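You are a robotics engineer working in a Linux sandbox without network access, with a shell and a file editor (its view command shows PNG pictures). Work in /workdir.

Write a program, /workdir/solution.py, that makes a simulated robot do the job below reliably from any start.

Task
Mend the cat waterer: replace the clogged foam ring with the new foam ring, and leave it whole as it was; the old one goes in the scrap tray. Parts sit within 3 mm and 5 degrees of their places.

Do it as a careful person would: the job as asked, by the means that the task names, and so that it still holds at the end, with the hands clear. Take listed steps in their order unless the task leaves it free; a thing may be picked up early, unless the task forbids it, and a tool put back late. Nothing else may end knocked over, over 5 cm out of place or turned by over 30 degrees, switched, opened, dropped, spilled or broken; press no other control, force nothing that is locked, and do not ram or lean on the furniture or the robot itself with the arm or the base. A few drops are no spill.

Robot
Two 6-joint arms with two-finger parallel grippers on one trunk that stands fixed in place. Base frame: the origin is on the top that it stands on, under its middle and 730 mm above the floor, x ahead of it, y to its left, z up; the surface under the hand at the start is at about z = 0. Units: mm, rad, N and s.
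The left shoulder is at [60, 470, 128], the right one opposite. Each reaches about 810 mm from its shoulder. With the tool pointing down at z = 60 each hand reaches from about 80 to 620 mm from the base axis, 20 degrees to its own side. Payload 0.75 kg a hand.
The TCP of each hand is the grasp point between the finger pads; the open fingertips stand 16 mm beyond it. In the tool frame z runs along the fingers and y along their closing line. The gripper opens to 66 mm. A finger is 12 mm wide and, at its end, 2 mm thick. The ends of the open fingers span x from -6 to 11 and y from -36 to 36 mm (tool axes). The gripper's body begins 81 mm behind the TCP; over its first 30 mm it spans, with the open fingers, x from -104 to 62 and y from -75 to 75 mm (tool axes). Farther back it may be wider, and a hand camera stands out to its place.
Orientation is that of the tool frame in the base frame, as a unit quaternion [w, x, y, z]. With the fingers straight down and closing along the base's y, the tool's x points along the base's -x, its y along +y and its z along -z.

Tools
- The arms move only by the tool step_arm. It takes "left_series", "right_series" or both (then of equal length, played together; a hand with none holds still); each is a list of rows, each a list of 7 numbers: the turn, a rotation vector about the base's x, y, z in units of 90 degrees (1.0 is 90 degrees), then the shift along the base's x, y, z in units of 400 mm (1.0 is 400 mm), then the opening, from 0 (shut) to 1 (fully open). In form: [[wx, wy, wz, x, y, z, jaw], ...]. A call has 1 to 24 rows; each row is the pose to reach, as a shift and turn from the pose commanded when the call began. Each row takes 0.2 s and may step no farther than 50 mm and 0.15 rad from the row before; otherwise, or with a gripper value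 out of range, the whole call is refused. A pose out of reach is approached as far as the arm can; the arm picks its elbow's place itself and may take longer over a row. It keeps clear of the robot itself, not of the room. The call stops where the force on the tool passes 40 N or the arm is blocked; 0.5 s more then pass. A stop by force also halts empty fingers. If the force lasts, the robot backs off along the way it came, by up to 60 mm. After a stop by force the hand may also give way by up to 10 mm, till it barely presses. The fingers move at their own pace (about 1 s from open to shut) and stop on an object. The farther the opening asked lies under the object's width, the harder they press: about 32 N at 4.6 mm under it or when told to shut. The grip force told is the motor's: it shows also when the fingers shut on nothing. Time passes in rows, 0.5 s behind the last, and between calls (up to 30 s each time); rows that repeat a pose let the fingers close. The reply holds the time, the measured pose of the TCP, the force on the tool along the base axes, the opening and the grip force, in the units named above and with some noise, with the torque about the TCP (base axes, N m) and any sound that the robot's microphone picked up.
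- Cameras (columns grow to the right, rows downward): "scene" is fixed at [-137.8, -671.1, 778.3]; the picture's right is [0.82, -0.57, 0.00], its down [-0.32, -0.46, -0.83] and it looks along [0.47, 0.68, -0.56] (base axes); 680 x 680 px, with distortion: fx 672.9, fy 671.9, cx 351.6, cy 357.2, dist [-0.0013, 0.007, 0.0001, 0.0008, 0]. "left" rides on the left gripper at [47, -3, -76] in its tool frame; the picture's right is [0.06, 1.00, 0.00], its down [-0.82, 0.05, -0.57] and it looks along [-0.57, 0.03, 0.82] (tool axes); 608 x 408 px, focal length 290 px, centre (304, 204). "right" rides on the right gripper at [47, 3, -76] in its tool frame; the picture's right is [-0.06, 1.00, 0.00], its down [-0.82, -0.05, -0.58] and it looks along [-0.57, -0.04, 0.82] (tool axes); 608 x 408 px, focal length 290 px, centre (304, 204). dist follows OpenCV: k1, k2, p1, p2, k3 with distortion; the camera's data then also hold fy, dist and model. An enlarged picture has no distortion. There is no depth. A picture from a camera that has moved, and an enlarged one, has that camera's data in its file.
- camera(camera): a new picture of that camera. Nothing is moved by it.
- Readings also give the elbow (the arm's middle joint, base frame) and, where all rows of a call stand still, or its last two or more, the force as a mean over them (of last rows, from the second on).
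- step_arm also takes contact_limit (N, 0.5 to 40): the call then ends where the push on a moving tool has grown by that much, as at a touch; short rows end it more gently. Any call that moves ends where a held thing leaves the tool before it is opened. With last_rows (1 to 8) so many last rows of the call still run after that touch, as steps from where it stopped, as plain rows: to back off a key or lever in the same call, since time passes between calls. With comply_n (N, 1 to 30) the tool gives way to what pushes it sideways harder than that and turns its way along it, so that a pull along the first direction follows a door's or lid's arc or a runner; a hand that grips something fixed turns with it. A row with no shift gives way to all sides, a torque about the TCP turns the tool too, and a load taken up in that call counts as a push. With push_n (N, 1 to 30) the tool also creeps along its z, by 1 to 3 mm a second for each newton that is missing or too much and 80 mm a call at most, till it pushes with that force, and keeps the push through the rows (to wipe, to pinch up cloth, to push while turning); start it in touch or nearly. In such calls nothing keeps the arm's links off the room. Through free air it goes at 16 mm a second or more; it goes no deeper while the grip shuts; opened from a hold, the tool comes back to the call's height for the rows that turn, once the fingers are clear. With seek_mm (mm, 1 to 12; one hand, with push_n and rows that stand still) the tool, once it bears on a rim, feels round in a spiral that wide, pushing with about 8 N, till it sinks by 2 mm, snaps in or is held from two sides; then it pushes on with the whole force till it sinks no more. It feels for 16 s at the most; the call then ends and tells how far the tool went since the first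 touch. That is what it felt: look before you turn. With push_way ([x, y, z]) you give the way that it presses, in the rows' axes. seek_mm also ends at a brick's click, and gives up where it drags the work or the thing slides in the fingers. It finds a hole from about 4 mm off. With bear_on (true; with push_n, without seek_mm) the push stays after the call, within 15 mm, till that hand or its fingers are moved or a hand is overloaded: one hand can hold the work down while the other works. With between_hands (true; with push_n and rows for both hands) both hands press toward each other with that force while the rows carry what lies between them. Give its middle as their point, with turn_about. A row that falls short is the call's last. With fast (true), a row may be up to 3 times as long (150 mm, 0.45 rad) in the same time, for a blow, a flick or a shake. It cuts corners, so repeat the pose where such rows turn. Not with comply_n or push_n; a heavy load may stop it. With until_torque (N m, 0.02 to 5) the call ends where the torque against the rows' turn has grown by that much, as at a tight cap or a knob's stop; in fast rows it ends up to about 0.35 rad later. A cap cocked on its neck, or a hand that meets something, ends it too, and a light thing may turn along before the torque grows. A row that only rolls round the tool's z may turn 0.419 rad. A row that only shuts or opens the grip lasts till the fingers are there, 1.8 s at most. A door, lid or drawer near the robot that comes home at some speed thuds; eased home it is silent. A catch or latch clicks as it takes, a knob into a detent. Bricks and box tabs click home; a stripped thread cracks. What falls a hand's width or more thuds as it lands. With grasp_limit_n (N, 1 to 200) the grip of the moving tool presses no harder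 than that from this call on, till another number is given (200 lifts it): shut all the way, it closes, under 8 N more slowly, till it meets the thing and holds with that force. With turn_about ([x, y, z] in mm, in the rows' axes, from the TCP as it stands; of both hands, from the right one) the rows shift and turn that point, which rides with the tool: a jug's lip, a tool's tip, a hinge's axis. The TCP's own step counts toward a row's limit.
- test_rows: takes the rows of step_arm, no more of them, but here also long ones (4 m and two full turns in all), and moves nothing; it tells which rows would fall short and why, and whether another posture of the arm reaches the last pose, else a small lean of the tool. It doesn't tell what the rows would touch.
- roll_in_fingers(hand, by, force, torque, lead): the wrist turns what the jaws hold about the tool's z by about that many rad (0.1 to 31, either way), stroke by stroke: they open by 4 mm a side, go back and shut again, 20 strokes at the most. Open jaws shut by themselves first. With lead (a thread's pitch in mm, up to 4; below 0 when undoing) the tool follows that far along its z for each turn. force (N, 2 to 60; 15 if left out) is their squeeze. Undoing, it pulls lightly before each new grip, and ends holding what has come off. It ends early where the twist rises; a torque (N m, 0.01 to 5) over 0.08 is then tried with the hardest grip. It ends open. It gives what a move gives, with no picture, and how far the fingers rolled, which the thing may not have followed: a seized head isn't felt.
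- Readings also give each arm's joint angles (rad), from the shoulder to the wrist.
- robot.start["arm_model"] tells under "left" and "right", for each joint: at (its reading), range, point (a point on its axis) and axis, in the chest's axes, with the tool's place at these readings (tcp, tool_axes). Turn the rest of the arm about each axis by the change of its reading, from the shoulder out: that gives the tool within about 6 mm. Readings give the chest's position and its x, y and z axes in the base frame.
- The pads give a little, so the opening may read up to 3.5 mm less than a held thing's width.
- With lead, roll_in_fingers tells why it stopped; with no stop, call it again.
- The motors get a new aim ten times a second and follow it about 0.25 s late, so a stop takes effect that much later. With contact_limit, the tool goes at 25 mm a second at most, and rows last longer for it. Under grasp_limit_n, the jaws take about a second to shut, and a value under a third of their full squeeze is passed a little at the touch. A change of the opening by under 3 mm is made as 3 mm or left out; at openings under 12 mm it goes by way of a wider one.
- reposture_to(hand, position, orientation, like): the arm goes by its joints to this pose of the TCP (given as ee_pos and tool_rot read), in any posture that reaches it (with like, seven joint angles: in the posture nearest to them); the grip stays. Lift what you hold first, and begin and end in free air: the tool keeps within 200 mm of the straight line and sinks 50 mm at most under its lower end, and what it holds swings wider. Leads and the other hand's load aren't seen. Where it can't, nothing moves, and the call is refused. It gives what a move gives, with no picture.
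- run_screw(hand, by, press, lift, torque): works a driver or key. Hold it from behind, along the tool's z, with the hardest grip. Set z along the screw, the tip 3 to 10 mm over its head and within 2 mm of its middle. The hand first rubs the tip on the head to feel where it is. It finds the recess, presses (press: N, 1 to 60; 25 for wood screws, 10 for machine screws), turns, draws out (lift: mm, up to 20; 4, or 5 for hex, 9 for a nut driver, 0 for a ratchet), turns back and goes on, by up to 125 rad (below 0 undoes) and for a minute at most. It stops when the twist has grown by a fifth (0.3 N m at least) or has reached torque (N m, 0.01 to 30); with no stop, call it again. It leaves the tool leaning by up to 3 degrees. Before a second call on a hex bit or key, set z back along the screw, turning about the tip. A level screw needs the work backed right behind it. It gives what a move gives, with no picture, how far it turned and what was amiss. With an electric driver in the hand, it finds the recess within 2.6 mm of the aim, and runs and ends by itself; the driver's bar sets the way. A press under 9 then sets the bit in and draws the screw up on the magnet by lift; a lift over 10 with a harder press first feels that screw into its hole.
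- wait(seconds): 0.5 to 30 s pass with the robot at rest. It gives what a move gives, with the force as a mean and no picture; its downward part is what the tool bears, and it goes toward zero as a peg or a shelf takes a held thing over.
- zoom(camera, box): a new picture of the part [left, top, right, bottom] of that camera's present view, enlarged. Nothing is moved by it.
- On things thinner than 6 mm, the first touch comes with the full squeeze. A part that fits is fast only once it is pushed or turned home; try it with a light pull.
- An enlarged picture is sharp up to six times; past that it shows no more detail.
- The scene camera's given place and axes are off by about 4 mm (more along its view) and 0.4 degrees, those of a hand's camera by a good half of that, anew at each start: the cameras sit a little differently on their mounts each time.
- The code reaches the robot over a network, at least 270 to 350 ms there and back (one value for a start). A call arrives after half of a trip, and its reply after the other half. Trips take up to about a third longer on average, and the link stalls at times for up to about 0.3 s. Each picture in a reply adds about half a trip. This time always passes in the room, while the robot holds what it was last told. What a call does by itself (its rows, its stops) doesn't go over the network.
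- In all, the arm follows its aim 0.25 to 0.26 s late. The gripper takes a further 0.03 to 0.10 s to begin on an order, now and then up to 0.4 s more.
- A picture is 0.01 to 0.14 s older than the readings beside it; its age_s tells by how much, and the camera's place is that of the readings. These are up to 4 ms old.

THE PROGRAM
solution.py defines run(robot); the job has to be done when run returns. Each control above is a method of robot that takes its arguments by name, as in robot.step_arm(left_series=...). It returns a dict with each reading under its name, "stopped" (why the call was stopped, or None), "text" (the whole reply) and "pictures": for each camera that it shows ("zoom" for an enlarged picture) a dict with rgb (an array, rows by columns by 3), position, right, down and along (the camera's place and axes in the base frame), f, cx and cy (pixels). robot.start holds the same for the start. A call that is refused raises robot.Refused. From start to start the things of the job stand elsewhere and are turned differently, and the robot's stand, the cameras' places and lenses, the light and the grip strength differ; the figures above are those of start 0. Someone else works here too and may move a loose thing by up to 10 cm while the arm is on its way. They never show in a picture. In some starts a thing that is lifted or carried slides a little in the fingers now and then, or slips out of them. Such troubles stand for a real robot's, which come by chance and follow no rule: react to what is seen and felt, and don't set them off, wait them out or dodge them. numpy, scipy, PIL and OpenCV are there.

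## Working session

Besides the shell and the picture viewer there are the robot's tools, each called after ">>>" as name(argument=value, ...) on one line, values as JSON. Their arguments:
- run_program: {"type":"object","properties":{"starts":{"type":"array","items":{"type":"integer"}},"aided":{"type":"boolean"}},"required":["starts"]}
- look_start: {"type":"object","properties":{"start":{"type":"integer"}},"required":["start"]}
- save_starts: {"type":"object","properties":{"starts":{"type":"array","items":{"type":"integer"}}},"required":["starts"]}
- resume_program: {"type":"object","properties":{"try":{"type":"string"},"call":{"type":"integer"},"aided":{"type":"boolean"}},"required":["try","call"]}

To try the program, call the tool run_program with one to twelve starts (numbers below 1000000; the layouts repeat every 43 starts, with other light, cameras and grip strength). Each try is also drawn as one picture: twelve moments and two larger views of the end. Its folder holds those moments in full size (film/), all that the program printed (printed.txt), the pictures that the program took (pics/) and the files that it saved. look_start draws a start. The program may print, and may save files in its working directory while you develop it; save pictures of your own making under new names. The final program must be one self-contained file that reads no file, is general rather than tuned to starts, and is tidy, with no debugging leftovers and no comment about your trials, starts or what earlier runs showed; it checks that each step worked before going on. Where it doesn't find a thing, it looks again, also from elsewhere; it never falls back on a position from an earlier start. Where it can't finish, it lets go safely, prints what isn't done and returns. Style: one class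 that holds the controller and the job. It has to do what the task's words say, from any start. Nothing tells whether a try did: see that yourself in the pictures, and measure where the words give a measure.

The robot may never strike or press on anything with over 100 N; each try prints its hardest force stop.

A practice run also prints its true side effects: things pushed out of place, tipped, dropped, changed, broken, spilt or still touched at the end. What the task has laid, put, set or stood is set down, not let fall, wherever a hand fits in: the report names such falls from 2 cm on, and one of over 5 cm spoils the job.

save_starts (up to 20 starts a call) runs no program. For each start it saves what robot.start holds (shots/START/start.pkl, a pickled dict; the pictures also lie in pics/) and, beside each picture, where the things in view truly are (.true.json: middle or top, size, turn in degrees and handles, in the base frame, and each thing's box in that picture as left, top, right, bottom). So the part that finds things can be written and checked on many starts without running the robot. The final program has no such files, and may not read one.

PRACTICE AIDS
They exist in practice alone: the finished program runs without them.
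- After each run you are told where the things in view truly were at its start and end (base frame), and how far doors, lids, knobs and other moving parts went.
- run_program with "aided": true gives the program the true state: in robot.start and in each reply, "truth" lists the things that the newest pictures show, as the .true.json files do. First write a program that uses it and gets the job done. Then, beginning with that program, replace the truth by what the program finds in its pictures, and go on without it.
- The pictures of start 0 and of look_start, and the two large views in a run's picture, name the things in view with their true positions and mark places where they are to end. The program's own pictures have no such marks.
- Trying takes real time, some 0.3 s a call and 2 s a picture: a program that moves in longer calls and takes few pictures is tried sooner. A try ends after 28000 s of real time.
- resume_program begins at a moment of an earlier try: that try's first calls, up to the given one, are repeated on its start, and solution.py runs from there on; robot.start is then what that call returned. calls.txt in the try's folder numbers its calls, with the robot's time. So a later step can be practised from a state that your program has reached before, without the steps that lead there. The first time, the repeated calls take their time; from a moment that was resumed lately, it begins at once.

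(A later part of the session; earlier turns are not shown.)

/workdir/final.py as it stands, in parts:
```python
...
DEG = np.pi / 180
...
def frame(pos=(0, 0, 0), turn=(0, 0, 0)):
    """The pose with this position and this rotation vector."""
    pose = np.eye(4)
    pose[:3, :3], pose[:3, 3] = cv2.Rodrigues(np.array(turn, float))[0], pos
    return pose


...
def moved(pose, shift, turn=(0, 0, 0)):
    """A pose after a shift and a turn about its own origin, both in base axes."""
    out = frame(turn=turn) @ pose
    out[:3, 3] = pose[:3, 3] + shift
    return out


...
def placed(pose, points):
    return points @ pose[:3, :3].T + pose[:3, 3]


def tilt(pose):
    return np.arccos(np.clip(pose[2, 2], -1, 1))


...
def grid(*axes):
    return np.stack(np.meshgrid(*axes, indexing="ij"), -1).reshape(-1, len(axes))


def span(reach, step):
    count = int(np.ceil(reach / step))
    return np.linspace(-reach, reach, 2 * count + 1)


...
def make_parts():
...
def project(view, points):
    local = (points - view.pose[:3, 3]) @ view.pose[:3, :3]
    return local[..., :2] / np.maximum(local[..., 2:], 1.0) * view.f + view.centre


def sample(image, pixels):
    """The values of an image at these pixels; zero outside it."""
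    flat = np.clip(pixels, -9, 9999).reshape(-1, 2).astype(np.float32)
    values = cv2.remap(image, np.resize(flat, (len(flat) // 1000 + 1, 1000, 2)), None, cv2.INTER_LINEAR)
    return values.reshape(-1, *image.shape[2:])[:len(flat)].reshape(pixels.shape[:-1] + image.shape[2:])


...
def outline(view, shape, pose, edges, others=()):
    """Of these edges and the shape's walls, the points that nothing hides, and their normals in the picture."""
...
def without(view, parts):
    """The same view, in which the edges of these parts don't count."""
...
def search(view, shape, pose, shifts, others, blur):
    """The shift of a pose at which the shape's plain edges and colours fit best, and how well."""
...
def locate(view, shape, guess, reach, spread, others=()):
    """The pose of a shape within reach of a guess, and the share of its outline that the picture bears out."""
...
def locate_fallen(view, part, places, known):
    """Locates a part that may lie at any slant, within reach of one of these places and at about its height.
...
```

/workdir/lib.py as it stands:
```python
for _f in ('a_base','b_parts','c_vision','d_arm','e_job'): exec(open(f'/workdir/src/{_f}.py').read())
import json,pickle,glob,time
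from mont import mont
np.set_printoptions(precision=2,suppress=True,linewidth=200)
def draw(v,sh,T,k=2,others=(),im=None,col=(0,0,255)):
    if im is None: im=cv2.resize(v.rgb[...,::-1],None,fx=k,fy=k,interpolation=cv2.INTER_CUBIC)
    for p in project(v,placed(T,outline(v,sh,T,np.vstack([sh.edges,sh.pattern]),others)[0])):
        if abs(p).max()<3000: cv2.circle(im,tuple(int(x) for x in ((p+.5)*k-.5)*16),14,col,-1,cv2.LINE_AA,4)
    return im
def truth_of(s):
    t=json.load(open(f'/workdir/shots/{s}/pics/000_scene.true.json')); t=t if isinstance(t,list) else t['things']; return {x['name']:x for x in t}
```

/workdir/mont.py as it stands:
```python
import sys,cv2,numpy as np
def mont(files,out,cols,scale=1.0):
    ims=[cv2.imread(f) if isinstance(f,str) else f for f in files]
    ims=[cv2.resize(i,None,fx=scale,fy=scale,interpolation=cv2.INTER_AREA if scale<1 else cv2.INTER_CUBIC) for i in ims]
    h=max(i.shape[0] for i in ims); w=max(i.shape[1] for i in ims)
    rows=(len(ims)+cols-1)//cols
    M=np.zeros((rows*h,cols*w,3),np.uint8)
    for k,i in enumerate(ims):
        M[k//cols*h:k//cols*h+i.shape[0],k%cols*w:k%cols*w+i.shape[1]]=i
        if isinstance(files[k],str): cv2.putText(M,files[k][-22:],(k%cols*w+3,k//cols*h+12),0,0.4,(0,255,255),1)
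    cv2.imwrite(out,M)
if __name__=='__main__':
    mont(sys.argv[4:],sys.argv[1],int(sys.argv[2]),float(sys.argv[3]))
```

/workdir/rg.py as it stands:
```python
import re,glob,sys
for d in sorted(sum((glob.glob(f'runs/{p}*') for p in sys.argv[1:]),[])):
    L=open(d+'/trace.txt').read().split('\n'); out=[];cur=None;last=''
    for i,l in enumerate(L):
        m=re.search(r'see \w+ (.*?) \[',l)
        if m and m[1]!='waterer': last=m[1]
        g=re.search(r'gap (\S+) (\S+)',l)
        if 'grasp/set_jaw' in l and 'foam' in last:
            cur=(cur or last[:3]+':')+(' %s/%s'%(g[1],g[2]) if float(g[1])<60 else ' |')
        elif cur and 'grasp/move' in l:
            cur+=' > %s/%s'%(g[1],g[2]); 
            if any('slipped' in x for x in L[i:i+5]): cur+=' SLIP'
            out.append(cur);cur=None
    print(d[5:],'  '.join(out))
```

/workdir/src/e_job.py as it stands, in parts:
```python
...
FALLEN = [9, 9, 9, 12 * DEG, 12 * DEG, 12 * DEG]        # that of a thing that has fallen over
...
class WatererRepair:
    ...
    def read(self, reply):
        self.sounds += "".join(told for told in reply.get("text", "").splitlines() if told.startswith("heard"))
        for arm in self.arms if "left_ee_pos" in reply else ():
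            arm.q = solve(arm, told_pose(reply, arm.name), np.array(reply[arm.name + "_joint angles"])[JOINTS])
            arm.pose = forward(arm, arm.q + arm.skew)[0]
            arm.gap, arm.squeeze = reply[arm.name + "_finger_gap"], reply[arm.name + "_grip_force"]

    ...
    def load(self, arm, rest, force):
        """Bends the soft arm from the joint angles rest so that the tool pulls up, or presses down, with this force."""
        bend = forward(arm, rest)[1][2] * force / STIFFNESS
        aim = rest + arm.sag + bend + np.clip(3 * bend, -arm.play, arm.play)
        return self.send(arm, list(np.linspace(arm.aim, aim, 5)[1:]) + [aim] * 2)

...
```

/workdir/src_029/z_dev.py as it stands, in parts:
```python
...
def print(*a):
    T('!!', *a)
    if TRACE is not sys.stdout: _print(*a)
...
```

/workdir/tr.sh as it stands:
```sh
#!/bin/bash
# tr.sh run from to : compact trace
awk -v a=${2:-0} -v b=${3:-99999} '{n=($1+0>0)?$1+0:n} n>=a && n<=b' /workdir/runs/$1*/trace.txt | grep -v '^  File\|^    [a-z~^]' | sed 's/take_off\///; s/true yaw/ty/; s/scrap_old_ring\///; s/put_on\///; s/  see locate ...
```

```bash
cd /workdir && ./tr.sh 030_start21 200 210 | cut -c1-130;  ./tr.sh 030_start27 226 235 | cut -c1-130; ./tr.sh 030_start18 178 184 | cut -c1-130; cat rg.py | grep -c . ; grep -c "grasp/set_jaw" runs/030_start21/trace.txt; grep -A1 "grasp/set_jaw.*gap 5[1-5]" runs/030_start2[16]/trace.txt | sed 's/.*gap/gap/' | tr '\n' ' '
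```

```text
200 see riser tube [361.8 152.2 32.2] [0.7 -0.6 -0.2] q 0.66 err [-1. -2.9 -0.3] ty -90.0 tilt 1
201 L put_in/insert/settle [364.3 147. 134.5] F [0.1, -0.7, 1.6] gap 14.5 33.3 
202 L put_in/insert/lower [363.5 146.8 117.3] F [0.7, -0.8, -1.7] gap 14.5 32.9 row 8: touch
203 L put_in/push_home/load [361.3 147.5 117.9] F [0.76, -2.15, -0.3] gap 14.5 32.9 
204 L put_in/push_home/load [361.3 147.2 116.9] F [0.15, -0.96, 9.05] gap 14.5 32.8 
205 L put_in/push_home/load [361.1 147.2 116.6] F [1.61, -2.55, 16.16] gap 14.5 33.0 
206 L put_in/push_home/load [362.7 147.1 115.8] F [5.07, -3.85, 20.48] gap 14.5 32.7 heard: snap
207 L put_in/push_home/load [359.8 150.3 116.8] F [-1.56, 1.92, -9.85] gap 14.8 33.0 
208 L put_in/release/set_jaw [359.9 150.4 116.8] F [0.26, -0.02, -2.5] gap 35.7 0.0 
209 L put_in/release/rise [358.8 151.8 181.7] F [0.2, -0.8, -2.5] gap 35.7 0.1 
210 L put_in/sits/find/travel [316. 151. 207.3] F [3.0, -3.4, 1.9] gap 65.8 0.0 
226 L put_in/insert/settle [364.2 141.1 173. ] F [4.5, -4.0, 0.1] gap 14.6 32.7 
227 L put_in/insert/settle [363.7 141.4 173.6] F [4.5, -3.3, -0.3] gap 14.6 33.0 
228 L put_in/insert/lower [362.3 140.2 123.3] F [-2.2, 1.8, 0.8] gap 14.6 33.3 row 17: touch
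229 L put_in/push_home/load [360.8 141.5 124.7] F [-2.15, 1.3, -2.01] gap 14.6 33.4 
230 L put_in/push_home/load [360.4 141.2 123.3] F [-2.11, 1.99, 5.88] gap 14.6 33.2 
231 L put_in/push_home/load [360.5 140.9 123.1] F [0.37, 0.0, 13.75] gap 14.6 32.7 
232 L put_in/push_home/load [361.3 141.8 121.9] F [0.09, -0.04, 17.66] gap 14.6 32.4 heard: snap
233 L put_in/push_home/load [360.8 143.1 128.1] F [-2.31, 2.35, -10.52] gap 14.6 33.1 
234 L put_in/release/set_jaw [361. 143.7 127.8] F [0.2, -0.05, -0.96] gap 35.6 0.1 
235 L put_in/release/rise [361.5 143.8 192.2] F [0.1, -0.6, -2.4] gap 35.6 0.0 
178 L put_in/push_home/load [354.8 149.1 117.7] F [0.81, -1.16, 5.69] gap 14.3 32.9 
179 L put_in/push_home/load [354.5 149.3 117.3] F [0.74, -1.65, 15.13] gap 14.3 32.8 
180 L put_in/push_home/load [354.5 149.4 117.2] F [0.51, -1.38, 19.27] gap 14.3 32.6 
181 L put_in/push_home/load [354.7 149. 116.2] F [2.84, -3.81, 22.99] gap 14.3 33.3 heard: snap
182 L put_in/push_home/load [353.1 150.8 116.8] F [-1.66, 1.56, -8.41] gap 14.3 33.0 
183 L put_in/release/set_jaw [352.9 150.2 116.9] F [-1.21, 0.98, -2.41] gap 36.3 0.1 
184 L put_in/release/rise [352.9 149.8 174.6] F [0.0, -0.6, -2.1] gap 36.3 0.0 
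14
13
gap 51.3 32.5  gap 51.3 32.5  heard: pop -- gap 53.4 33.5  gap 53.4 32.9  -- gap 53.9 0.8  gap 53.9 1.0  -- gap 53.9 0.8  gap 53.6 0.6  -- gap 53.9 0.8  gap 53.9 0.2  -- gap 53.4 33.0  gap 53.4 32.5  -- gap 51.3 33.0  gap 51.3 33.1  -- gap 53.4 31.9  gap 53.4 31.5  -- gap 55.2 11.4  gap 55.2 11.2  -- gap 52.7 1.4 row 2 (right hand): the held thing left the tool; the comman gap 52.4 0.9  -- gap 52.4 1.6  gap 52.2 1.5  -- gap 53.4 32.2  gap 53.4 32.0  -- gap 51.5 32.3  gap 51.5 31.5  
```

```bash
cd /workdir && cat > t_fall.py <<'E'
exec(open('lib.py').read())
import sys
S=pickle.load(open('/tmp/028_start11.pkl','rb'))
parts=make_parts(); basin,pump,old,new,riser=parts[:5]
for n in (164,166,168,171,177):
    E=[e for e in S if e[0]==n]; v=E[0][1]; v.maps={}
    for p in (basin,pump,old): p.pose=frame((360,201,7.8))
    known=[basin,pump,old]; others=[(o.solids,o.pose) for o in known]
    c=np.array([416,230,71.]); az=np.arctan2(29,56)
    g=frame(turn=38*DEG*np.array([-np.sin(az),np.cos(az),0])); g=moved(g,c-placed(g,np.array([0,0,80.5])))
    w=without(v,known)
    p1,q1=locate(v,riser,g,6,FALLEN,others); p2,q2=locate(w,riser,g,6,FALLEN,others)
    edges=riser.edges
    shown=sample(w.free, project(w, placed(p2, outline(w, riser, p2, edges, others)[0]))).sum()/len(outline(w,riser,p2,edges)[0])
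    t=time.time(); riser.pose=frame((360,201,7.8))
    p3,q3=locate_fallen(v,riser,[(np.array([360,201,7.8])+[0,0,f],80) for f in (6,35,65)],known)
    print(n,placed(p1,np.array([0,0,80.5])),round(tilt(p1)/DEG),round(q1,2),'| masked',round(q2,2),round(shown,2),'| search',placed(p3,np.array([0,0,80.5])),round(tilt(p3)/DEG),round(q3,2),round(time.time()-t), 'score true',search(w,riser,p2,grid(span(3,1.5),span(3,1.5),[0]),others,2.2)[0].round(2),search(w,riser,p3,grid(span(3,1.5),span(3,1.5),[0]),others,2.2)[0].round(2))
E
python3 t_fall.py
```

```text
164 [410.91 230.39  77.7 ] 34 0.58 | masked 0.48 0.81 | search [412.22 230.85  75.22] 75 0.42 13 score true 0.58 0.51
166 [410.43 230.03  80.78] 34 0.59 | masked 0.5 0.76 | search [398.35 274.3   48.24] 83 0.4 7 score true 0.54 0.5
168 [407.82 233.96  81.9 ] 35 0.56 | masked 0.5 0.61 | search [341.55 223.81  88.57] 99 0.51 6 score true 0.45 0.48
171 [410.93 232.92  73.95] 34 0.64 | masked 0.55 0.2 | search [347.03 216.25  44.63] 67 0.39 38 score true 0.34 0.43
177 [410.18 232.1   75.55] 34 0.56 | masked 0.59 0.73 | search [410.07 231.96  74.76] 41 0.5 16 score true 0.51 0.5
```

```bash
cd /workdir && cp -r src src_030 && ls && wc -l src/* && cat src/a_base.py src/b_parts.py
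```

```text
__pycache__
an.py
arm.py
b1.py
b2.py
b3.py
b4.py
b5.py
ba.py
ba2.py
ba3.py
ba4.py
bm.py
build.sh
chk.py
devlib.py
devlib2.py
dr.py
ed.py
ev.py
exp.py
explib.py
f1.py
f2.py
f3.py
final.py
fr.py
g1.py
g2.py
geo.py
k1.py
lib.py
m.png
mont.py
o1.py
o2.py
o3.py
pics
plans.txt
rg.py
rp.py
runs
shots
sim0.py
solution.py
src
src_026
src_027
src_029
src_030
st.sh
start0
summ.py
t_cam.py
t_disc.py
t_fall.py
t_mv.py
t_scene.py
t_spot.py
t_tip.py
tr.sh
vis.py
x1.py
   70 src/a_base.py
  131 src/b_parts.py
  253 src/c_vision.py
  111 src/d_arm.py
  705 src/e_job.py
  100 src/z_dev.py
 1370 total
import contextlib
import itertools
from types import SimpleNamespace

import cv2
import numpy as np
from numpy.linalg import inv, norm
from scipy.optimize import least_squares
from scipy.spatial.transform import Rotation

DEG = np.pi / 180
PAD = 3.0   # the middle of the finger pads lies this far along the tool's x from the TCP


# ---------------------------------------------------------------- poses (4 x 4 matrices)

def frame(pos=(0, 0, 0), turn=(0, 0, 0)):
    """The pose with this position and this rotation vector."""
    pose = np.eye(4)
    pose[:3, :3], pose[:3, 3] = cv2.Rodrigues(np.array(turn, float))[0], pos
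    return pose


def frame_of_axes(pos, axes):
    """The pose with this position and these x, y and z axes."""
    return frame(pos, Rotation.from_matrix(np.transpose(axes)).as_rotvec())


def between(a, b):
    """The shift and turn, in base axes, that lead from pose a to pose b."""
    return np.r_[b[:3, 3] - a[:3, 3], Rotation.from_matrix(b[:3, :3] @ a[:3, :3].T).as_rotvec()]


def moved(pose, shift, turn=(0, 0, 0)):
    """A pose after a shift and a turn about its own origin, both in base axes."""
    out = frame(turn=turn) @ pose
    out[:3, 3] = pose[:3, 3] + shift
    return out


def at_height(pose, z):
    return moved(pose, (0, 0, z - pose[2, 3]))


def placed(pose, points):
    return points @ pose[:3, :3].T + pose[:3, 3]


def tilt(pose):
    return np.arccos(np.clip(pose[2, 2], -1, 1))


def heading(pose):
    return np.arctan2(pose[1, 0] - pose[0, 1], pose[0, 0] + pose[1, 1])


def hand_pose(pos, yaw=0.0, lean=0.0):
    """A tool pose with the fingers down, or leaning toward the direction yaw."""
    return frame(pos, (0, 0, yaw)) @ frame(turn=(0, np.pi - lean, 0))


def grid(*axes):
    return np.stack(np.meshgrid(*axes, indexing="ij"), -1).reshape(-1, len(axes))


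def span(reach, step):
    count = int(np.ceil(reach / step))
    return np.linspace(-reach, reach, 2 * count + 1)


# ---------------------------------------------------------------- the parts
# Heights count from the basin's foot with the waterer whole, so a part in its place has the basin's pose.
# Edges are rows of a point and a direction; solids are rings (r0, r1, z0, z1); walls are (r, z0, z1).

COLOURS = {"pink": (335, 28, 0.10), "green": (145, 35, 0.16),       # hue, width, least saturation
           "blue": (212, 22, 0.40), "red": (357, 16, 0.45)}


def line(a, b, count):
    way = np.subtract(b, a)
    return np.c_[a + np.outer((np.arange(count) + 0.5) / count, way), np.tile(way / norm(way), (count, 1))]


def repeated(count, edges):
    turns = [frame(turn=(0, 0, 2 * np.pi * i / count)) for i in range(count)]
    return np.vstack([np.c_[placed(t, edges[:, :3]), placed(t, edges[:, 3:])] for t in turns])


def circles(*rings):
    return np.vstack([repeated(int(np.clip(2 * r, 30, 110)), np.array([[r, 0, z, 0, 1, 0.0]])) for r, z in rings])


def bars(count, r0, r1, z, inner, outer):
    return repeated(count, np.vstack([line((r0, s * inner, z), (r1, s * outer, z), 3) for s in (-0.5, 0.5)]))


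def petals():
    a = np.linspace(-1.7, 1.7, 11)
    return repeated(8, np.c_[18 + 8.6 * np.cos(a), 7.1 * np.sin(a), 0 * a + 129.3, -1.2 * np.sin(a), np.cos(a), 0 * a])


def tint(name, r, z):
    return name, circles((r, z))[::3, :3]


def make_part(name, edges, solids, **more):
    """Besides its shape, a part has the height of its foot and top and the room that it takes with the hand round
    it. The grip on it has a height, a turn, a width, and the openings asked before and in it.
    Slants are the angles, in degrees, at which it may lie after a fall."""
    plain = dict(pattern=np.zeros((0, 6)), fold=0, walls=[], tints=[], room=50, twist=0, opening=66, pinch=0,
                 slants=(15, 30), pose=None, heading=0.0)
    return SimpleNamespace(name=name, edges=edges, solids=solids, **{**plain, **more})


def make_ring(name, tints):
    """A foam ring stays round only while the fingers barely close on it."""
    return make_part(name, circles((27.9, 36), (19.6, 36.6), (27.9, 6.2), (19.7, 6.5)), [(19.7, 28, 6, 36.5)],
                     walls=[(28, 6, 36)], tints=tints, foot=6, top=38, grip=34, width=54, pinch=54,
                     slants=(25, 55, 90))


def make_parts():
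    basin = make_part(
        "basin", circles((84.7, 67.7), (79.3, 68.3), (77.9, 48.6), (70, 48.6), (70, 11), (64, 5), (79, 3)),
        [(79.5, 84, 49, 68), (70, 79, 0, 49), (0, 70, 0, 5)], foot=0, top=70, room=88, grip=0)
    pump = make_part(
        "pump", circles((17.4, 39), (19, 37.3), (19, 6), (4.3, 50.5)), [(0, 18.8, 6, 38.5)], walls=[(19, 8, 36)],
        foot=6, top=51, grip=0)
    riser = make_part(
        "riser tube", circles((26, 40.5), (6.8, 120.8), (4.8, 121)), [(0, 26, 39, 41), (0, 7.5, 41, 121)],
        walls=[(7.9, 48, 118)], foot=39, top=122, grip=108, width=14.5, opening=36, slants=(20, 40, 60, 80, 102))
    tray = make_part(
        "filter tray", circles((75.3, 62.3), (70.8, 62.1), (70.8, 54.5), (14.3, 86), (8.7, 86)),
        [(9, 14.3, 54, 86), (71, 75.3, 50, 62), (9, 75, 50, 54.5)], pattern=bars(18, 30, 63, 54.5, 2.3, 2.3),
        fold=18, tints=[tint("green", 73, 62)], foot=50, top=86, room=77, grip=82, width=30, opening=52)
    carbon = make_part(
        "carbon filter", circles((67.8, 61), (60.7, 61), (29.5, 61), (20.4, 81.1), (16.5, 82)),
        [(16.5, 20.4, 61, 82), (16.5, 67.8, 54, 61)], pattern=bars(6, 33, 59, 61, 8, 14),
        fold=6, foot=54, top=82, room=68, grip=83, width=40.7, opening=62)
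    lid = make_part(
        "steel top", circles((86, 77.4), (85.6, 71), (81.7, 77.7), (78.1, 72.9), (28.5, 73.5), (25.2, 99.2),
                             (21.5, 99.5)),
        [(21.5, 26, 74, 99.5), (81.7, 86, 70, 77.4), (21.5, 86, 70, 73)], pattern=bars(24, 62, 74, 73.3, 2.3, 2.3),
        walls=[(26.6, 78, 97)], fold=24, foot=64, top=100, room=87, grip=96, width=53.5)
    flower = make_part(
        "flower spout", circles((9.8, 132.3), (12, 108)), [(0, 21, 126, 129), (0, 12, 108, 126)], pattern=petals(),
        walls=[(12, 108, 124)], tints=[tint("pink", 18, 130)], fold=8, foot=108, top=136, grip=132, width=50,
        twist=67.5 * DEG, slants=(30, 57, 90, 125, 165))
    old, new = make_ring("clogged foam ring", []), make_ring("new foam ring", [tint("blue", 24, 37)])
    return basin, pump, old, new, riser, tray, carbon, lid, flower


def joined(parts):
    """These parts in their places as one shape, with the colours of the top one and the pattern of the top disc."""
    disc = max(reversed(parts), key=lambda part: part.fold > 0 and part.room > 60)
    return make_part("waterer", np.vstack([part.edges for part in parts]), sum((part.solids for part in parts), []),
                     walls=sum((part.walls for part in parts), []), tints=parts[-1].tints,
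                     pattern=disc.pattern, fold=disc.fold)


def squashed(ring, gap, across):
    """A foam ring between fingers that close along the direction across."""
    scale = np.eye(3) - max(0, 1 - gap / 55.6) * np.outer(across, across)
    return make_part(ring.name, ring.edges @ np.kron(np.eye(2), scale), ring.solids, tints=ring.tints)


def lowest(part, pose):
    """The height of a part's lowest point at this pose."""
    return min(z * pose[2, 2] - r * np.sin(tilt(pose)) for _, r, *ends in part.solids for z in ends) + pose[2, 3]


def resting(part, pose, place):
    """This pose shifted till the part's middle is over a place and its lowest point at the height of that."""
    middle = placed(pose, np.array([0, 0, (part.foot + part.top) / 2]))
    return moved(pose, place - np.r_[middle[:2], lowest(part, pose)])


def stood(part, pose, floor):
    """The pose of a part that stands upright on a floor, below its middle at this pose."""
    middle = placed(pose, np.array([0, 0, (part.foot + part.top) / 2]))
    return frame((*middle[:2], floor - part.foot), (0, 0, heading(pose)))


def finger(side, gap, length):
    """Corners of a finger's end and of its cross-section some way back, in the tool frame."""
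    return np.array([[PAD + x * (4.6 + 0.19 * back), side * (gap / 2 + out * (4.2 + 0.44 * back)), 16 - back]
                     for back in (0, length) for x, out in ((-1, 0), (1, 0), (1, 1), (-1, 1))])


def hand_points(gap):
    """Points on the fingers and on the near end of the gripper's body, in the tool frame."""
    body = grid(np.linspace(-104, 62, 12), np.linspace(-75, 75, 11), [-81])
    return np.vstack([body] + [finger(side, gap, back) for side in (-1, 1) for back in range(12, 97, 12)])


def fingertips(gap):
    ends = [finger(side, gap, 20) for side in (-1, 1)]
    return make_part("fingertips", np.vstack([line(c[a], c[b], 8) for c in ends
                                              for a, b in ((0, 1), (0, 4), (2, 6))]), [])
```

```bash
cd /workdir && cat src/d_arm.py
```

```text
# ---------------------------------------------------------------- the arms' model

JOINTS = [0, 1, 3, 4, 5, 6]
PLAY = np.array([4.0, 19.0, 9.5, 5.5, 5.5, 5.0]) * 1e-3     # half the dead band that friction gives each joint, rad
STILL = np.array([0.6, 1.2, 1.2, 1.5, 1.2, 2.5]) * 1e-3     # smaller joint moves are left out
STIFFNESS = np.array([180, 180, 300, 75, 75, 30]) * 1e3     # N mm / rad
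HAND, STRETCH = 200.0, 592.0                                # from wrist to TCP, and at most from shoulder to wrist


def told_pose(reply, name):
    w, x, y, z = reply[name + "_tool_rot"]
    return frame(reply[name + "_ee_pos"], Rotation.from_quat([x, y, z, w]).as_rotvec())


def make_arm(name, start):
    """An arm's geometry and state. Its true joint angles are q + skew; to rest at q it is aimed at q + sag,
    give or take the play. Its camera is told to be at one pose on the tool, and truly lies off that by mount."""
    model, chest = start["arm_model"][name], np.array(start["chest position"])
    axes = np.array(model["axis"])[JOINTS]
    return SimpleNamespace(
        name=name, zero=np.array(model["at"])[JOINTS], axes=axes / norm(axes, axis=1, keepdims=True),
        points=np.array(model["point"])[JOINTS] + chest, tool=frame_of_axes(model["tcp"] + chest, model["tool_axes"]),
        camera=inv(told_pose(start, name)) @ make_view(start["pictures"][name]).pose, mount=np.zeros(3),
        skew=np.zeros(6), play=PLAY.copy(), sag=np.zeros(6), way=np.zeros(6), jaw=1.0, holds=None)


def outward(arm, pos):
    """The direction from the arm's shoulder to a place."""
    return np.arctan2(pos[1] - arm.points[0, 1], pos[0] - arm.points[0, 0])


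def distance(arm, pose):
    return norm(pose[:2, 3] - arm.points[0, :2])


def within_reach(arm, pose):
    """A tool pose, shifted level toward or away from the shoulder till the arm reaches it with a bent elbow."""
    wrist = placed(pose, np.array([0, 0, -HAND])) - arm.points[1]
    out = norm(wrist[:2])
    return moved(pose, wrist * [1, 1, 0] * (np.clip(out, 190, np.sqrt(STRETCH ** 2 - wrist[2] ** 2)) / out - 1))


def forward(arm, q):
    """The tool's pose and the Jacobian at the joint angles q."""
    chain, axes, points = np.eye(4), [], []
    for axis, point, angle in zip(arm.axes, arm.points, q - arm.zero):
        axes.append(chain[:3, :3] @ axis)
        points.append(placed(chain, point))
        chain = frame(points[-1], axes[-1] * angle) @ frame(-points[-1]) @ chain
    pose = chain @ arm.tool
    return pose, np.c_[np.cross(axes, pose[:3, 3] - points), axes].T


def solve(arm, pose, q):
    """Joint angles near q that put the tool at this pose, or as near as they get."""
    weight = np.array([1, 1, 1, 200, 200, 200.0])
    for _ in range(30):
        now, jacobian = forward(arm, q)
        miss, jacobian = weight * between(now, pose), weight[:, None] * jacobian
        if np.abs(miss).max() < 0.01:
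            break
        step = np.linalg.solve(jacobian.T @ jacobian + 25 * np.eye(6), jacobian.T @ miss)
        q = q + step / max(1, np.abs(step).max() / 0.3)
    return q


def plan(arm, poses):
    """Joint aims that lead the tool through these poses in spite of the friction, and each joint's last way."""
    q, held, lag, way, aims = arm.q, arm.q, arm.aim - arm.q - arm.sag, np.zeros(6), []
    for pose in poses:
        q = solve(arm, pose, q + arm.skew) - arm.skew
        if q[2] < min(0.35, arm.q[2] - 0.02):       # a straight elbow can't be steered
            raise InterruptedError(f"The {arm.name} arm does not reach that far")
        moves = np.abs(q - held) > STILL
        way = np.where(moves, np.sign(q - held), way)
        held = np.where(moves | (way * (q - held) > 0), q, held)
        lag = np.where(way != 0, way * arm.play, np.clip(lag, -0.5 * arm.play, 0.5 * arm.play))
        aims.append(held + arm.sag + lag)
    return aims, way


def learn(arm, before, ways):
    """Updates the middle and the width of each dead band after a move through free air."""
    lag, travel = arm.aim - arm.q, arm.q - before
    short = np.abs(travel).max() < 0.12
    for j, way in enumerate(ways):
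        slid = way != 0 and (abs(travel[j]) > 0.0015 or not short)
        beyond = way * (lag[j] - arm.sag[j]) - arm.play[j]
        if slid or (way != 0 and beyond > 0):
            if short and way * arm.way[j] < 0:
                arm.play[j] = np.clip(arm.play[j] + 0.3 * beyond, 0.4 * PLAY[j], 3 * PLAY[j])
            arm.sag[j] = np.clip(lag[j] - way * arm.play[j], -0.08, 0.08)
        if slid or not short:
            arm.way[j] = way


def fit_skew(arm, sights, place, doubt):
    """The joints' offsets and the waterer's pose that agree best with these sights of it, each one a pair of
    joint angles and its pose in the tool frame. It stands upright, within doubt (mm) of this place."""
    def misses(x):
        out = [x[:6] / 0.04, x[6:] / doubt]
        for q, seen in sights:
            pose = forward(arm, q + x[:6])[0] @ seen
            noise = (norm(seen[:3, 3]) / 200) ** 2
            miss = np.r_[(placed(pose, [0, 0, 70.0]) - [0, 0, 70] - place - x[6:]) / 0.8, pose[:2, 2] / 0.002] / noise
            out.append(miss / (1 + miss @ miss / 50) ** 0.25)
        return np.concatenate(out)
    x = least_squares(misses, np.r_[arm.skew, 0, 0, 0], x_scale=[0.01] * 6 + [3] * 3).x
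    return x[:6], place + x[6:]
```

```bash
cd /workdir && sed -n 1,360p src/e_job.py
```

```text
# ---------------------------------------------------------------- the controller and the job

BOARD = 9.0                                             # height of the project board's top
REACH = 525.0                                           # how far from its shoulder a hand works with the fingers down
UPRIGHT = 14 * DEG                                      # a part that leans more has fallen over
MOST_LEAN = 55 * DEG                                    # a hand that leans more comes too near the bench
GOOD = 0.40                                             # a fit counts if the picture bears out this share of it
SURE = 0.60                                             # the same, for a part that may lie anyhow
LEVEL = [9, 9, 3, 0.7 * DEG, 0.7 * DEG, 8 * DEG]        # how far off the pose of a standing thing may be
ROUGHLY = [9, 9, 12, 2.8 * DEG, 2.8 * DEG, 8 * DEG]     # the same, seen from an arm that isn't calibrated
TIPPED = [9, 9, 12, 5 * DEG, 5 * DEG, 8 * DEG]          # that of a thing that rests on an edge
FALLEN = [9, 9, 9, 12 * DEG, 12 * DEG, 12 * DEG]        # that of a thing that has fallen over
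IN_HAND = [6, 2, 5, 1.5 * DEG, 4 * DEG, 8 * DEG]        # and that of a thing between the fingers
FLOOR_X, FLOOR_Y = np.arange(0, 560, 5.0), np.arange(-200, 700, 5.0)


class WatererRepair:
    """Controls both arms and mends the waterer. A try at one step that has to be begun anew raises
    InterruptedError; what ends the job raises RuntimeError."""

    def __init__(self, robot):
        self.robot, self.sounds = robot, ""
        self.left, self.right = self.arms = [make_arm(name, robot.start) for name in ("left", "right")]
        self.read(robot.start)
        for arm in self.arms:
            arm.aim, arm.rest = arm.q, arm.pose
        self.parts = list(make_parts())
        self.basin, self.pump, self.old_ring, self.new_ring = self.parts[:4]
        self.riser, self.tray, self.carbon, self.lid, self.flower = self.parts[4:]
        self.stack = [part for part in self.parts if part is not self.new_ring]
        self.push_fits = [self.riser, self.flower]
        self.scrap = self.clutter = self.bearing = None
        self.retrying = False

    # ------------------------------------------------------------ moving

    def read(self, reply):
        self.sounds += "".join(told for told in reply.get("text", "").splitlines() if told.startswith("heard"))
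        for arm in self.arms if "left_ee_pos" in reply else ():
            arm.q = solve(arm, told_pose(reply, arm.name), np.array(reply[arm.name + "_joint angles"])[JOINTS])
            arm.pose = forward(arm, arm.q + arm.skew)[0]
            arm.gap, arm.squeeze = reply[arm.name + "_finger_gap"], reply[arm.name + "_grip_force"]

    def send(self, arm, aims, **options):
        """Plays joint aims as rows of step_arm. Tells why the arm was stopped, if it was."""
        queue = [arm.aim]
        for aim in aims:
            step = between(forward(arm, queue[-1])[0], forward(arm, aim)[0])
            queue += list(np.linspace(queue[-1], aim, int(max(norm(step[:3]) / 45, norm(step[3:]) / 0.13)) + 2)[1:])
        for first in range(0, len(queue) - 1, 24):
            chunk = np.array(queue[first:first + 25])
            poses = [forward(arm, aim)[0] for aim in chunk]
            steps = [between(poses[0], pose) for pose in poses[1:]]
            rows = [np.r_[step[3:] / (np.pi / 2), step[:3] / 400, arm.jaw].tolist() for step in steps]
            reply = self.robot.step_arm(**{arm.name + "_series": rows}, **options)
            self.read(reply)
            stopped, arm.aim = reply["stopped"], chunk[-1]
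            if "out of reach" in reply["text"]:
                arm.aim = arm.q + arm.sag
                raise InterruptedError(f"The {arm.name} hand fell short of its aim")
            if stopped:
                arm.aim = arm.q
                if "row's line" in stopped:
                    way = steps[-1][:3] - steps[len(steps) // 2 - 1][:3]
                    ahead = [(pose - forward(arm, arm.q)[0])[:3, 3] @ way for pose in poses]
                    arm.aim = np.array([np.interp(0, np.maximum.accumulate(ahead), joint) for joint in chunk.T])
                break
        if arm.holds and (arm.gap < arm.gripped - 7 or "left the tool" in (stopped or "")):
            self.note_slip(arm)
        return stopped

    def note_slip(self, arm):
        """Takes it that what the hand held stands below it, in the waterer or on the bench."""
        part, arm.holds = arm.holds, None
        part.pose = stood(part, arm.pose @ arm.held, BOARD)
        if norm(between(part.pose, self.basin.pose)[:2]) < 20:
            part.pose = self.basin.pose
            self.stack += [part] * (part not in self.stack)
        raise InterruptedError(f"The {part.name} slipped from the fingers")

    def move(self, arm, *goals, step=30, **options):
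        """Leads the tool straight through these poses, step mm a row. Tells why it was stopped, if it was."""
        poses = [arm.pose]
        for goal in goals:
            start, way = poses[-1], between(poses[-1], goal)
            count = int(np.ceil(max(norm(way[:3]) / step, norm(way[3:]) / 0.09) - 1e-6))
            poses += [moved(start, way[:3] * i / count, way[3:] * i / count) for i in range(1, count + 1)]
        before, (aims, ways) = arm.q, plan(arm, poses[1:] or poses)
        stopped = self.send(arm, aims, **options)
        if not stopped:
            learn(arm, before, ways)
        return stopped

    def travel(self, arm, goal, level=BOARD + 180, step=30):
        """Takes the tool to a pose: up to a safe level, across and down. A wide turn goes by the wrist's middle."""
        way, route = between(arm.pose, goal), []
        if norm(way[:2]) > 20 or norm(way[3:]) > 30 * DEG:
            route = [within_reach(arm, at_height(pose, max(level, pose[2, 3]))) for pose in (arm.pose, goal)]
        if norm(way[3:]) > 100 * DEG:
            middle = (route[0] + route[1])[:3, 3] / 2
            route.insert(1, hand_pose(middle, outward(arm, middle)))
        if self.move(arm, *route, goal, step=step):
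            raise InterruptedError(f"The {arm.name} hand met something on its way")

    def rise(self, arm, level, pose=None):
        """Raises the tool to a level, over this pose or else over the one that it has."""
        pose = arm.pose if pose is None else pose
        self.move(arm, within_reach(arm, at_height(pose, max(level, pose[2, 3]))), step=10)

    def settle(self, arm, goal, within=1.0, **options):
        for _ in range(4):
            miss = between(arm.pose, goal)
            if norm(miss[:2]) < within and abs(miss[2]) < 3 * within and norm(miss[3:]) < within * DEG:
                return
            self.move(arm, goal, step=8, **options)

    def lower(self, arm, goal, beyond, limit=6, slack=2.0):
        """Lowers the tool to a pose, or a little beyond, till it touches. Gives the height left above the pose."""
        for _ in range(4):
            before = arm.pose[2, 3]
            stopped = self.move(arm, moved(goal, (0, 0, -beyond)), step=3.5, contact_limit=limit)
            if arm.pose[2, 3] < goal[2, 3] + slack or stopped and arm.pose[2, 3] > before - 1:
                break
        return arm.pose[2, 3] - goal[2, 3]

    def load(self, arm, rest, force):
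        """Bends the soft arm from the joint angles rest so that the tool pulls up, or presses down, with this force."""
        bend = forward(arm, rest)[1][2] * force / STIFFNESS
        aim = rest + arm.sag + bend + np.clip(3 * bend, -arm.play, arm.play)
        return self.send(arm, list(np.linspace(arm.aim, aim, 5)[1:]) + [aim] * 2)

    def set_jaw(self, arm, gap):
        arm.jaw = min(1.0, gap / 66)
        self.send(arm, [arm.aim] * 2)

    # ------------------------------------------------------------ seeing

    def picture(self, camera):
        reply = self.robot.camera(camera=camera)
        self.read(reply)
        return make_view(reply["pictures"][camera])

    def look(self, arm, masked=True):
        """A view from a hand's camera, in true base axes and with the fingers masked."""
        view = self.picture(arm.name)
        arm.q = solve(arm, view.pose @ inv(arm.camera), arm.q)      # the arm settles a little after its last reading
        arm.pose = forward(arm, arm.q + arm.skew)[0]
        view.pose = arm.pose @ frame(arm.mount) @ arm.camera
        for side in (-1, 1) if masked else ():
            hull = cv2.convexHull(project(view, placed(arm.pose, finger(side, arm.gap, 75))).round().astype(np.int32))
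            cv2.fillConvexPoly(view.free, hull, 0)
            cv2.polylines(view.free, [hull], True, 0, 8)
        return view

    def align_camera(self, arm):
        """Works out from the fingertips in its picture where the camera sits on its mount."""
        view = self.look(arm, masked=False)
        seen, quality = locate(view, fingertips(arm.gap), arm.pose, 8, [4, 4, 9, 1e-4, 1e-4, 1e-4])
        if quality > GOOD:
            arm.mount = arm.mount + between(seen, arm.pose)[:3] @ arm.pose[:3, :3]
        return quality > GOOD

    def beside(self, *parts):
        """The other parts that may hide some of these."""
        return [(other.solids, other.pose) for other in self.parts if other not in parts and other.pose is not None
                and norm(other.pose[:2, 3] - parts[0].pose[:2, 3]) < 60]

    def note_waterer(self, pose):
        for part in self.stack:
            part.pose = pose

    def sight(self, view, part, reach):
        """Finds a part in a view, within reach of where it was, and notes its pose. Tells whether it was there."""
        if part not in self.stack:
            spread = LEVEL if tilt(part.pose) < UPRIGHT else FALLEN
            pose, quality = locate_loose(view, part, part.pose, reach, spread, self.beside(part))
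            if quality > GOOD:
                part.pose = pose
            return quality > GOOD
        core = [member for member in self.stack if member in (self.basin, self.pump, self.riser)]
        centred = len(core) > 1     # without the pump, a ring may stand anywhere in the basin
        shape = joined(self.stack if centred else core)
        whole, quality = locate(view, shape, frame(self.basin.pose[:3, 3]), reach, LEVEL)
        if quality < GOOD:
            return False
        self.note_waterer(whole)
        spread = [2, 2, 0.3, 0.1 * DEG, 0.1 * DEG, 0.1 * DEG] if self.lid in self.stack else LEVEL
        self.basin.pose = refine(view, joined(core), whole, spread, self.beside(*core), (4, 3, 2, 1.5))[0]
        if part not in (self.basin, self.pump):
            pose, quality = locate_loose(view, part, frame(whole[:3, 3]), 3 if centred else 40, LEVEL,
                                         self.beside(part))
            part.pose = pose if quality > GOOD else whole
        return quality > GOOD

    def sight_fallen(self, view, part):
        """Finds a part that has fallen on the bench, or on or into the waterer. Tells whether it was there."""
        if part in (self.basin, self.pump) or part in self.stack[:-1]:
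            return False
        place, centre = placed(part.pose, np.array([0, 0, part.grip])), self.basin.pose[:3, 3]
        places = [(np.r_[place[:2], BOARD - 3], 135)]
        if norm((place - centre)[:2]) < 160:
            floors = (70,) if self.tray in self.stack and part is not self.tray else (6, 35, 65)
            places += [(centre + [0, 0, floor], 80) for floor in floors]
        pose, quality = locate_fallen(view, part, places, [other for other in self.parts if other is not part])
        if quality > SURE:
            part.pose, self.stack = pose, [other for other in self.stack if other is not part]
        return quality > SURE

    def clearance(self, pose, gap, but=None):
        """How near the hand at this pose comes to the scrap tray and to all parts but one."""
        things = [(part.solids, part.pose) for part in self.parts if part is not but and part.pose is not None]
        points, least = placed(pose, hand_points(gap)), np.inf
        for solids, place in things + [([(0, 75, 0, 5)], self.scrap)] * (self.scrap is not None):
            x, y, z = placed(inv(place), points).T
            for r0, r1, z0, z1 in solids:
                least = min(least, np.max([r0 - np.hypot(x, y), np.hypot(x, y) - r1, z - z1, z0 - 20 - z], 0).min())
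        return least

    def roomiest(self, poses, part):
        """Of these poses of the hand at a part, the first that has room enough, or else the one with the most."""
        return max(poses, key=lambda pose: min(12, round(self.clearance(pose, part.opening, part))))

    def above(self, part, rise, back=0.0, aside=0.0, arm=None):
        """A pose of the tool over the grip on a part, from which its camera sees the part."""
        pos = placed(part.pose, np.array([0, 0, part.grip])) + [-back, aside, rise]
        if part in self.stack:
            pos[2] = max(pos[2], part.pose[2, 3] + self.stack[-1].top + 25)
        while part not in self.stack and self.clearance(hand_pose(pos), 66, part) < 10:
            pos[2] += 10
        return within_reach(arm or self.left, hand_pose(pos))

    def find(self, arm, part):
        """Looks for a part where it was, then from other places and at any slant, then all over the bench."""
        for lost in False, True:
            if lost and part in self.stack:
                self.note_waterer(self.discover(joined(self.stack), 0, 0.3))
            elif lost:
                part.pose = self.discover(part, part.foot, GOOD)
            for rise, back, aside in (90, 40, 0), (170, 70, 0), (170, 110, 110), (170, 110, -110), (190, 170, 0):
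                self.travel(arm, self.above(part, rise, back, aside, arm))
                view = self.look(arm)
                if self.sight(view, part, 15) or self.sight(view, part, 135):
                    return
                if rise > 90 and self.sight_fallen(view, part):
                    return
        raise RuntimeError(f"the {part.name} was not found")

    def discover_scrap_tray(self, views=()):
        for view in itertools.chain(views, self.overviews()):
            pose = locate_scrap_tray(view)
            if pose is not None:
                return pose
        raise RuntimeError("the scrap tray was not found")

    def find_scrap_tray(self):
        """Looks down on the scrap tray where it was, then from other places, then all over the bench."""
        for back, aside in (60, 0), (170, 0), (130, 120), (130, -120):
            self.travel(self.left, within_reach(self.left, hand_pose(self.scrap[:3, 3] + [-back, aside, 250])))
            pose = locate_scrap_tray(self.look(self.left))
            if pose is not None:
                break
        self.scrap = self.discover_scrap_tray() if pose is None else pose

    def calibrate(self, arm, stations, doubt):
        """Looks at the waterer from these poses relative to it, and works out the offsets of the arm's joints.
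        Gives the views, in the corrected axes."""
        views, sights, place, aligned = [], [], np.r_[self.basin.pose[:2, 3], BOARD], False
        for station in stations:
            self.travel(arm, moved(station, self.basin.pose[:3, 3]))
            aligned = aligned or self.align_camera(arm)
            view = self.look(arm)
            views.append((view, arm.q))
            guess = frame(self.basin.pose[:3, 3])
            pose, quality = locate(view, joined(self.stack), guess, 45 if sights else 135, ROUGHLY)
            if quality > GOOD and aligned:
                if not sights and norm(pose[:2, 3] - place[:2]) > 45:       # it has been moved
                    place, doubt = np.r_[pose[:2, 3], BOARD], 30
                sights.append((arm.q, inv(arm.pose) @ pose))
                arm.skew, found = fit_skew(arm, sights, place, [doubt, doubt, 0.5])
                arm.pose = forward(arm, arm.q + arm.skew)[0]
                if arm is self.left:
                    self.note_waterer(frame(found))
        if len(sights) < 2:
            raise InterruptedError(f"The {arm.name} hand's camera did not see the waterer well")
        for view, q in views:
            view.pose = forward(arm, q + arm.skew)[0] @ frame(arm.mount) @ arm.camera
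        return [view for view, _ in views]

    def overviews(self):
        """Views of the whole bench: from the scene camera, with the arms out of its way, then from the left hand."""
        for arm in self.arms:
            if norm(between(arm.pose, arm.rest)[:3]) > 40:
                self.travel(arm, arm.rest)
        yield self.picture("scene")
        for x, y in (250, 250), (220, 100), (250, 450), (110, 200), (380, 330):
            self.travel(self.left, hand_pose((x, y, 330)))
            yield self.look(self.left)

    def discover(self, shape, foot, least):
        """Searches the whole bench for a standing thing."""
        for view in self.overviews():
            spread = LEVEL if view.f > 400 else ROUGHLY
            pose, quality = locate(view, shape, frame((280, 130, BOARD - foot)), 400, spread)
            if quality > least:
                return pose
        raise RuntimeError(f"the {shape.name} was not found")

    def survey(self):
        """Finds the things, calibrates both arms on the waterer and maps where the bench is bare."""
        self.note_waterer(frame(self.discover(joined(self.stack), 0, 0.25)[:3, 3]))
        self.new_ring.pose = self.discover(self.new_ring, self.new_ring.foot, GOOD)
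        views = self.calibrate(self.left, [hand_pose((-80, 20, 250)), hand_pose((-40, 210, 320)),
                                           hand_pose((-290, 50, 340)), hand_pose((-30, 0, 180))], 8)
        self.scrap = self.discover_scrap_tray(views[1:])
        self.clutter = map_clutter(views, self.basin.pose)
        self.make_way_for(self.right)
        self.calibrate(self.right, [hand_pose((-70, -190, 230), 70 * DEG, 10 * DEG),
                                    hand_pose((-60, -130, 170), 65 * DEG, 30 * DEG)], 1)
        self.make_way_for(self.left)

    def make_way_for(self, arm):
        """Takes the other hand to where it waits."""
        if arm is self.left:
            other, goal = self.right, hand_pose((-50, -330, 230), 85 * DEG, 30 * DEG)
        else:
            other, goal = self.left, hand_pose((-80, 150, 300))
        other.jaw, goal = 1.0, moved(goal, self.basin.pose[:3, 3])
        if norm(between(other.pose, goal)[:3]) > 40:
            self.travel(other, goal)

    # ------------------------------------------------------------ handling

    def free_spot(self, part, arms):
        """A bare place for a part that these arms reach, leaving room for the bigger parts still to come off."""
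        spots = grid(FLOOR_X, FLOOR_Y)
        taken = [(other.pose[:2, 3], other.room) for other in self.parts
                 if other is self.basin or other not in self.stack + [part] and other.pose is not None]
        taken += [(self.scrap[:2, 3], 70), (np.zeros(2), 70)] + [(arm.points[0, :2], 110) for arm in self.arms]
        ranges = np.array([norm(spots - arm.points[0, :2], axis=1) for arm in arms])
        usable = (ranges.max(0) < REACH) & (ranges.min(0) > 200)
        later = [other for other in self.stack[1:] if other.room > part.room and self.old_ring in self.stack]
        for each in sorted(later, key=lambda other: -other.room) + [part]:
            room = np.min([norm(spots - place, axis=1) - size for place, size in taken], axis=0) - each.room
            disc = cv2.getStructuringElement(cv2.MORPH_ELLIPSE, (2 * int(each.room / 5) + 3,) * 2).astype(np.float32)
            rough = cv2.filter2D(self.clutter, -1, disc).ravel()
            cost = rough + 5 * np.maximum(0, 18 - room) + 0.2 * norm(spots - taken[0][0], axis=1)
            spot = spots[np.where(usable & (room > 0), cost, 1e6 - room + 1e6 * ~usable).argmin()]
            taken.append((spot, each.room))
        return frame((*spot, BOARD - part.foot))

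    def grip_on(self, arm, part):
        """The tool's pose on a part: along its axis if it stands, leaning out if it stands far off, and across it
        if it has fallen over."""
        beyond = distance(arm, part.pose) - REACH
        if tilt(part.pose) < UPRIGHT and beyond > 15:
            point, lean = placed(part.pose, np.array([0, 0, part.grip])), np.arcsin(min(0.6, beyond / HAND))
            grips = [hand_pose(point, outward(arm, point) + yaw * DEG, lean) for yaw in (0, 20, -20, 40, -40)]
        elif tilt(part.pose) < UPRIGHT:
            yaws = part.twist + np.radians([0] if part in self.stack else [0, -45, 45, -90, 90, -135])
            yaws = [yaw for yaw in yaws if abs(yaw + heading(part.pose)) < 115 * DEG]
```

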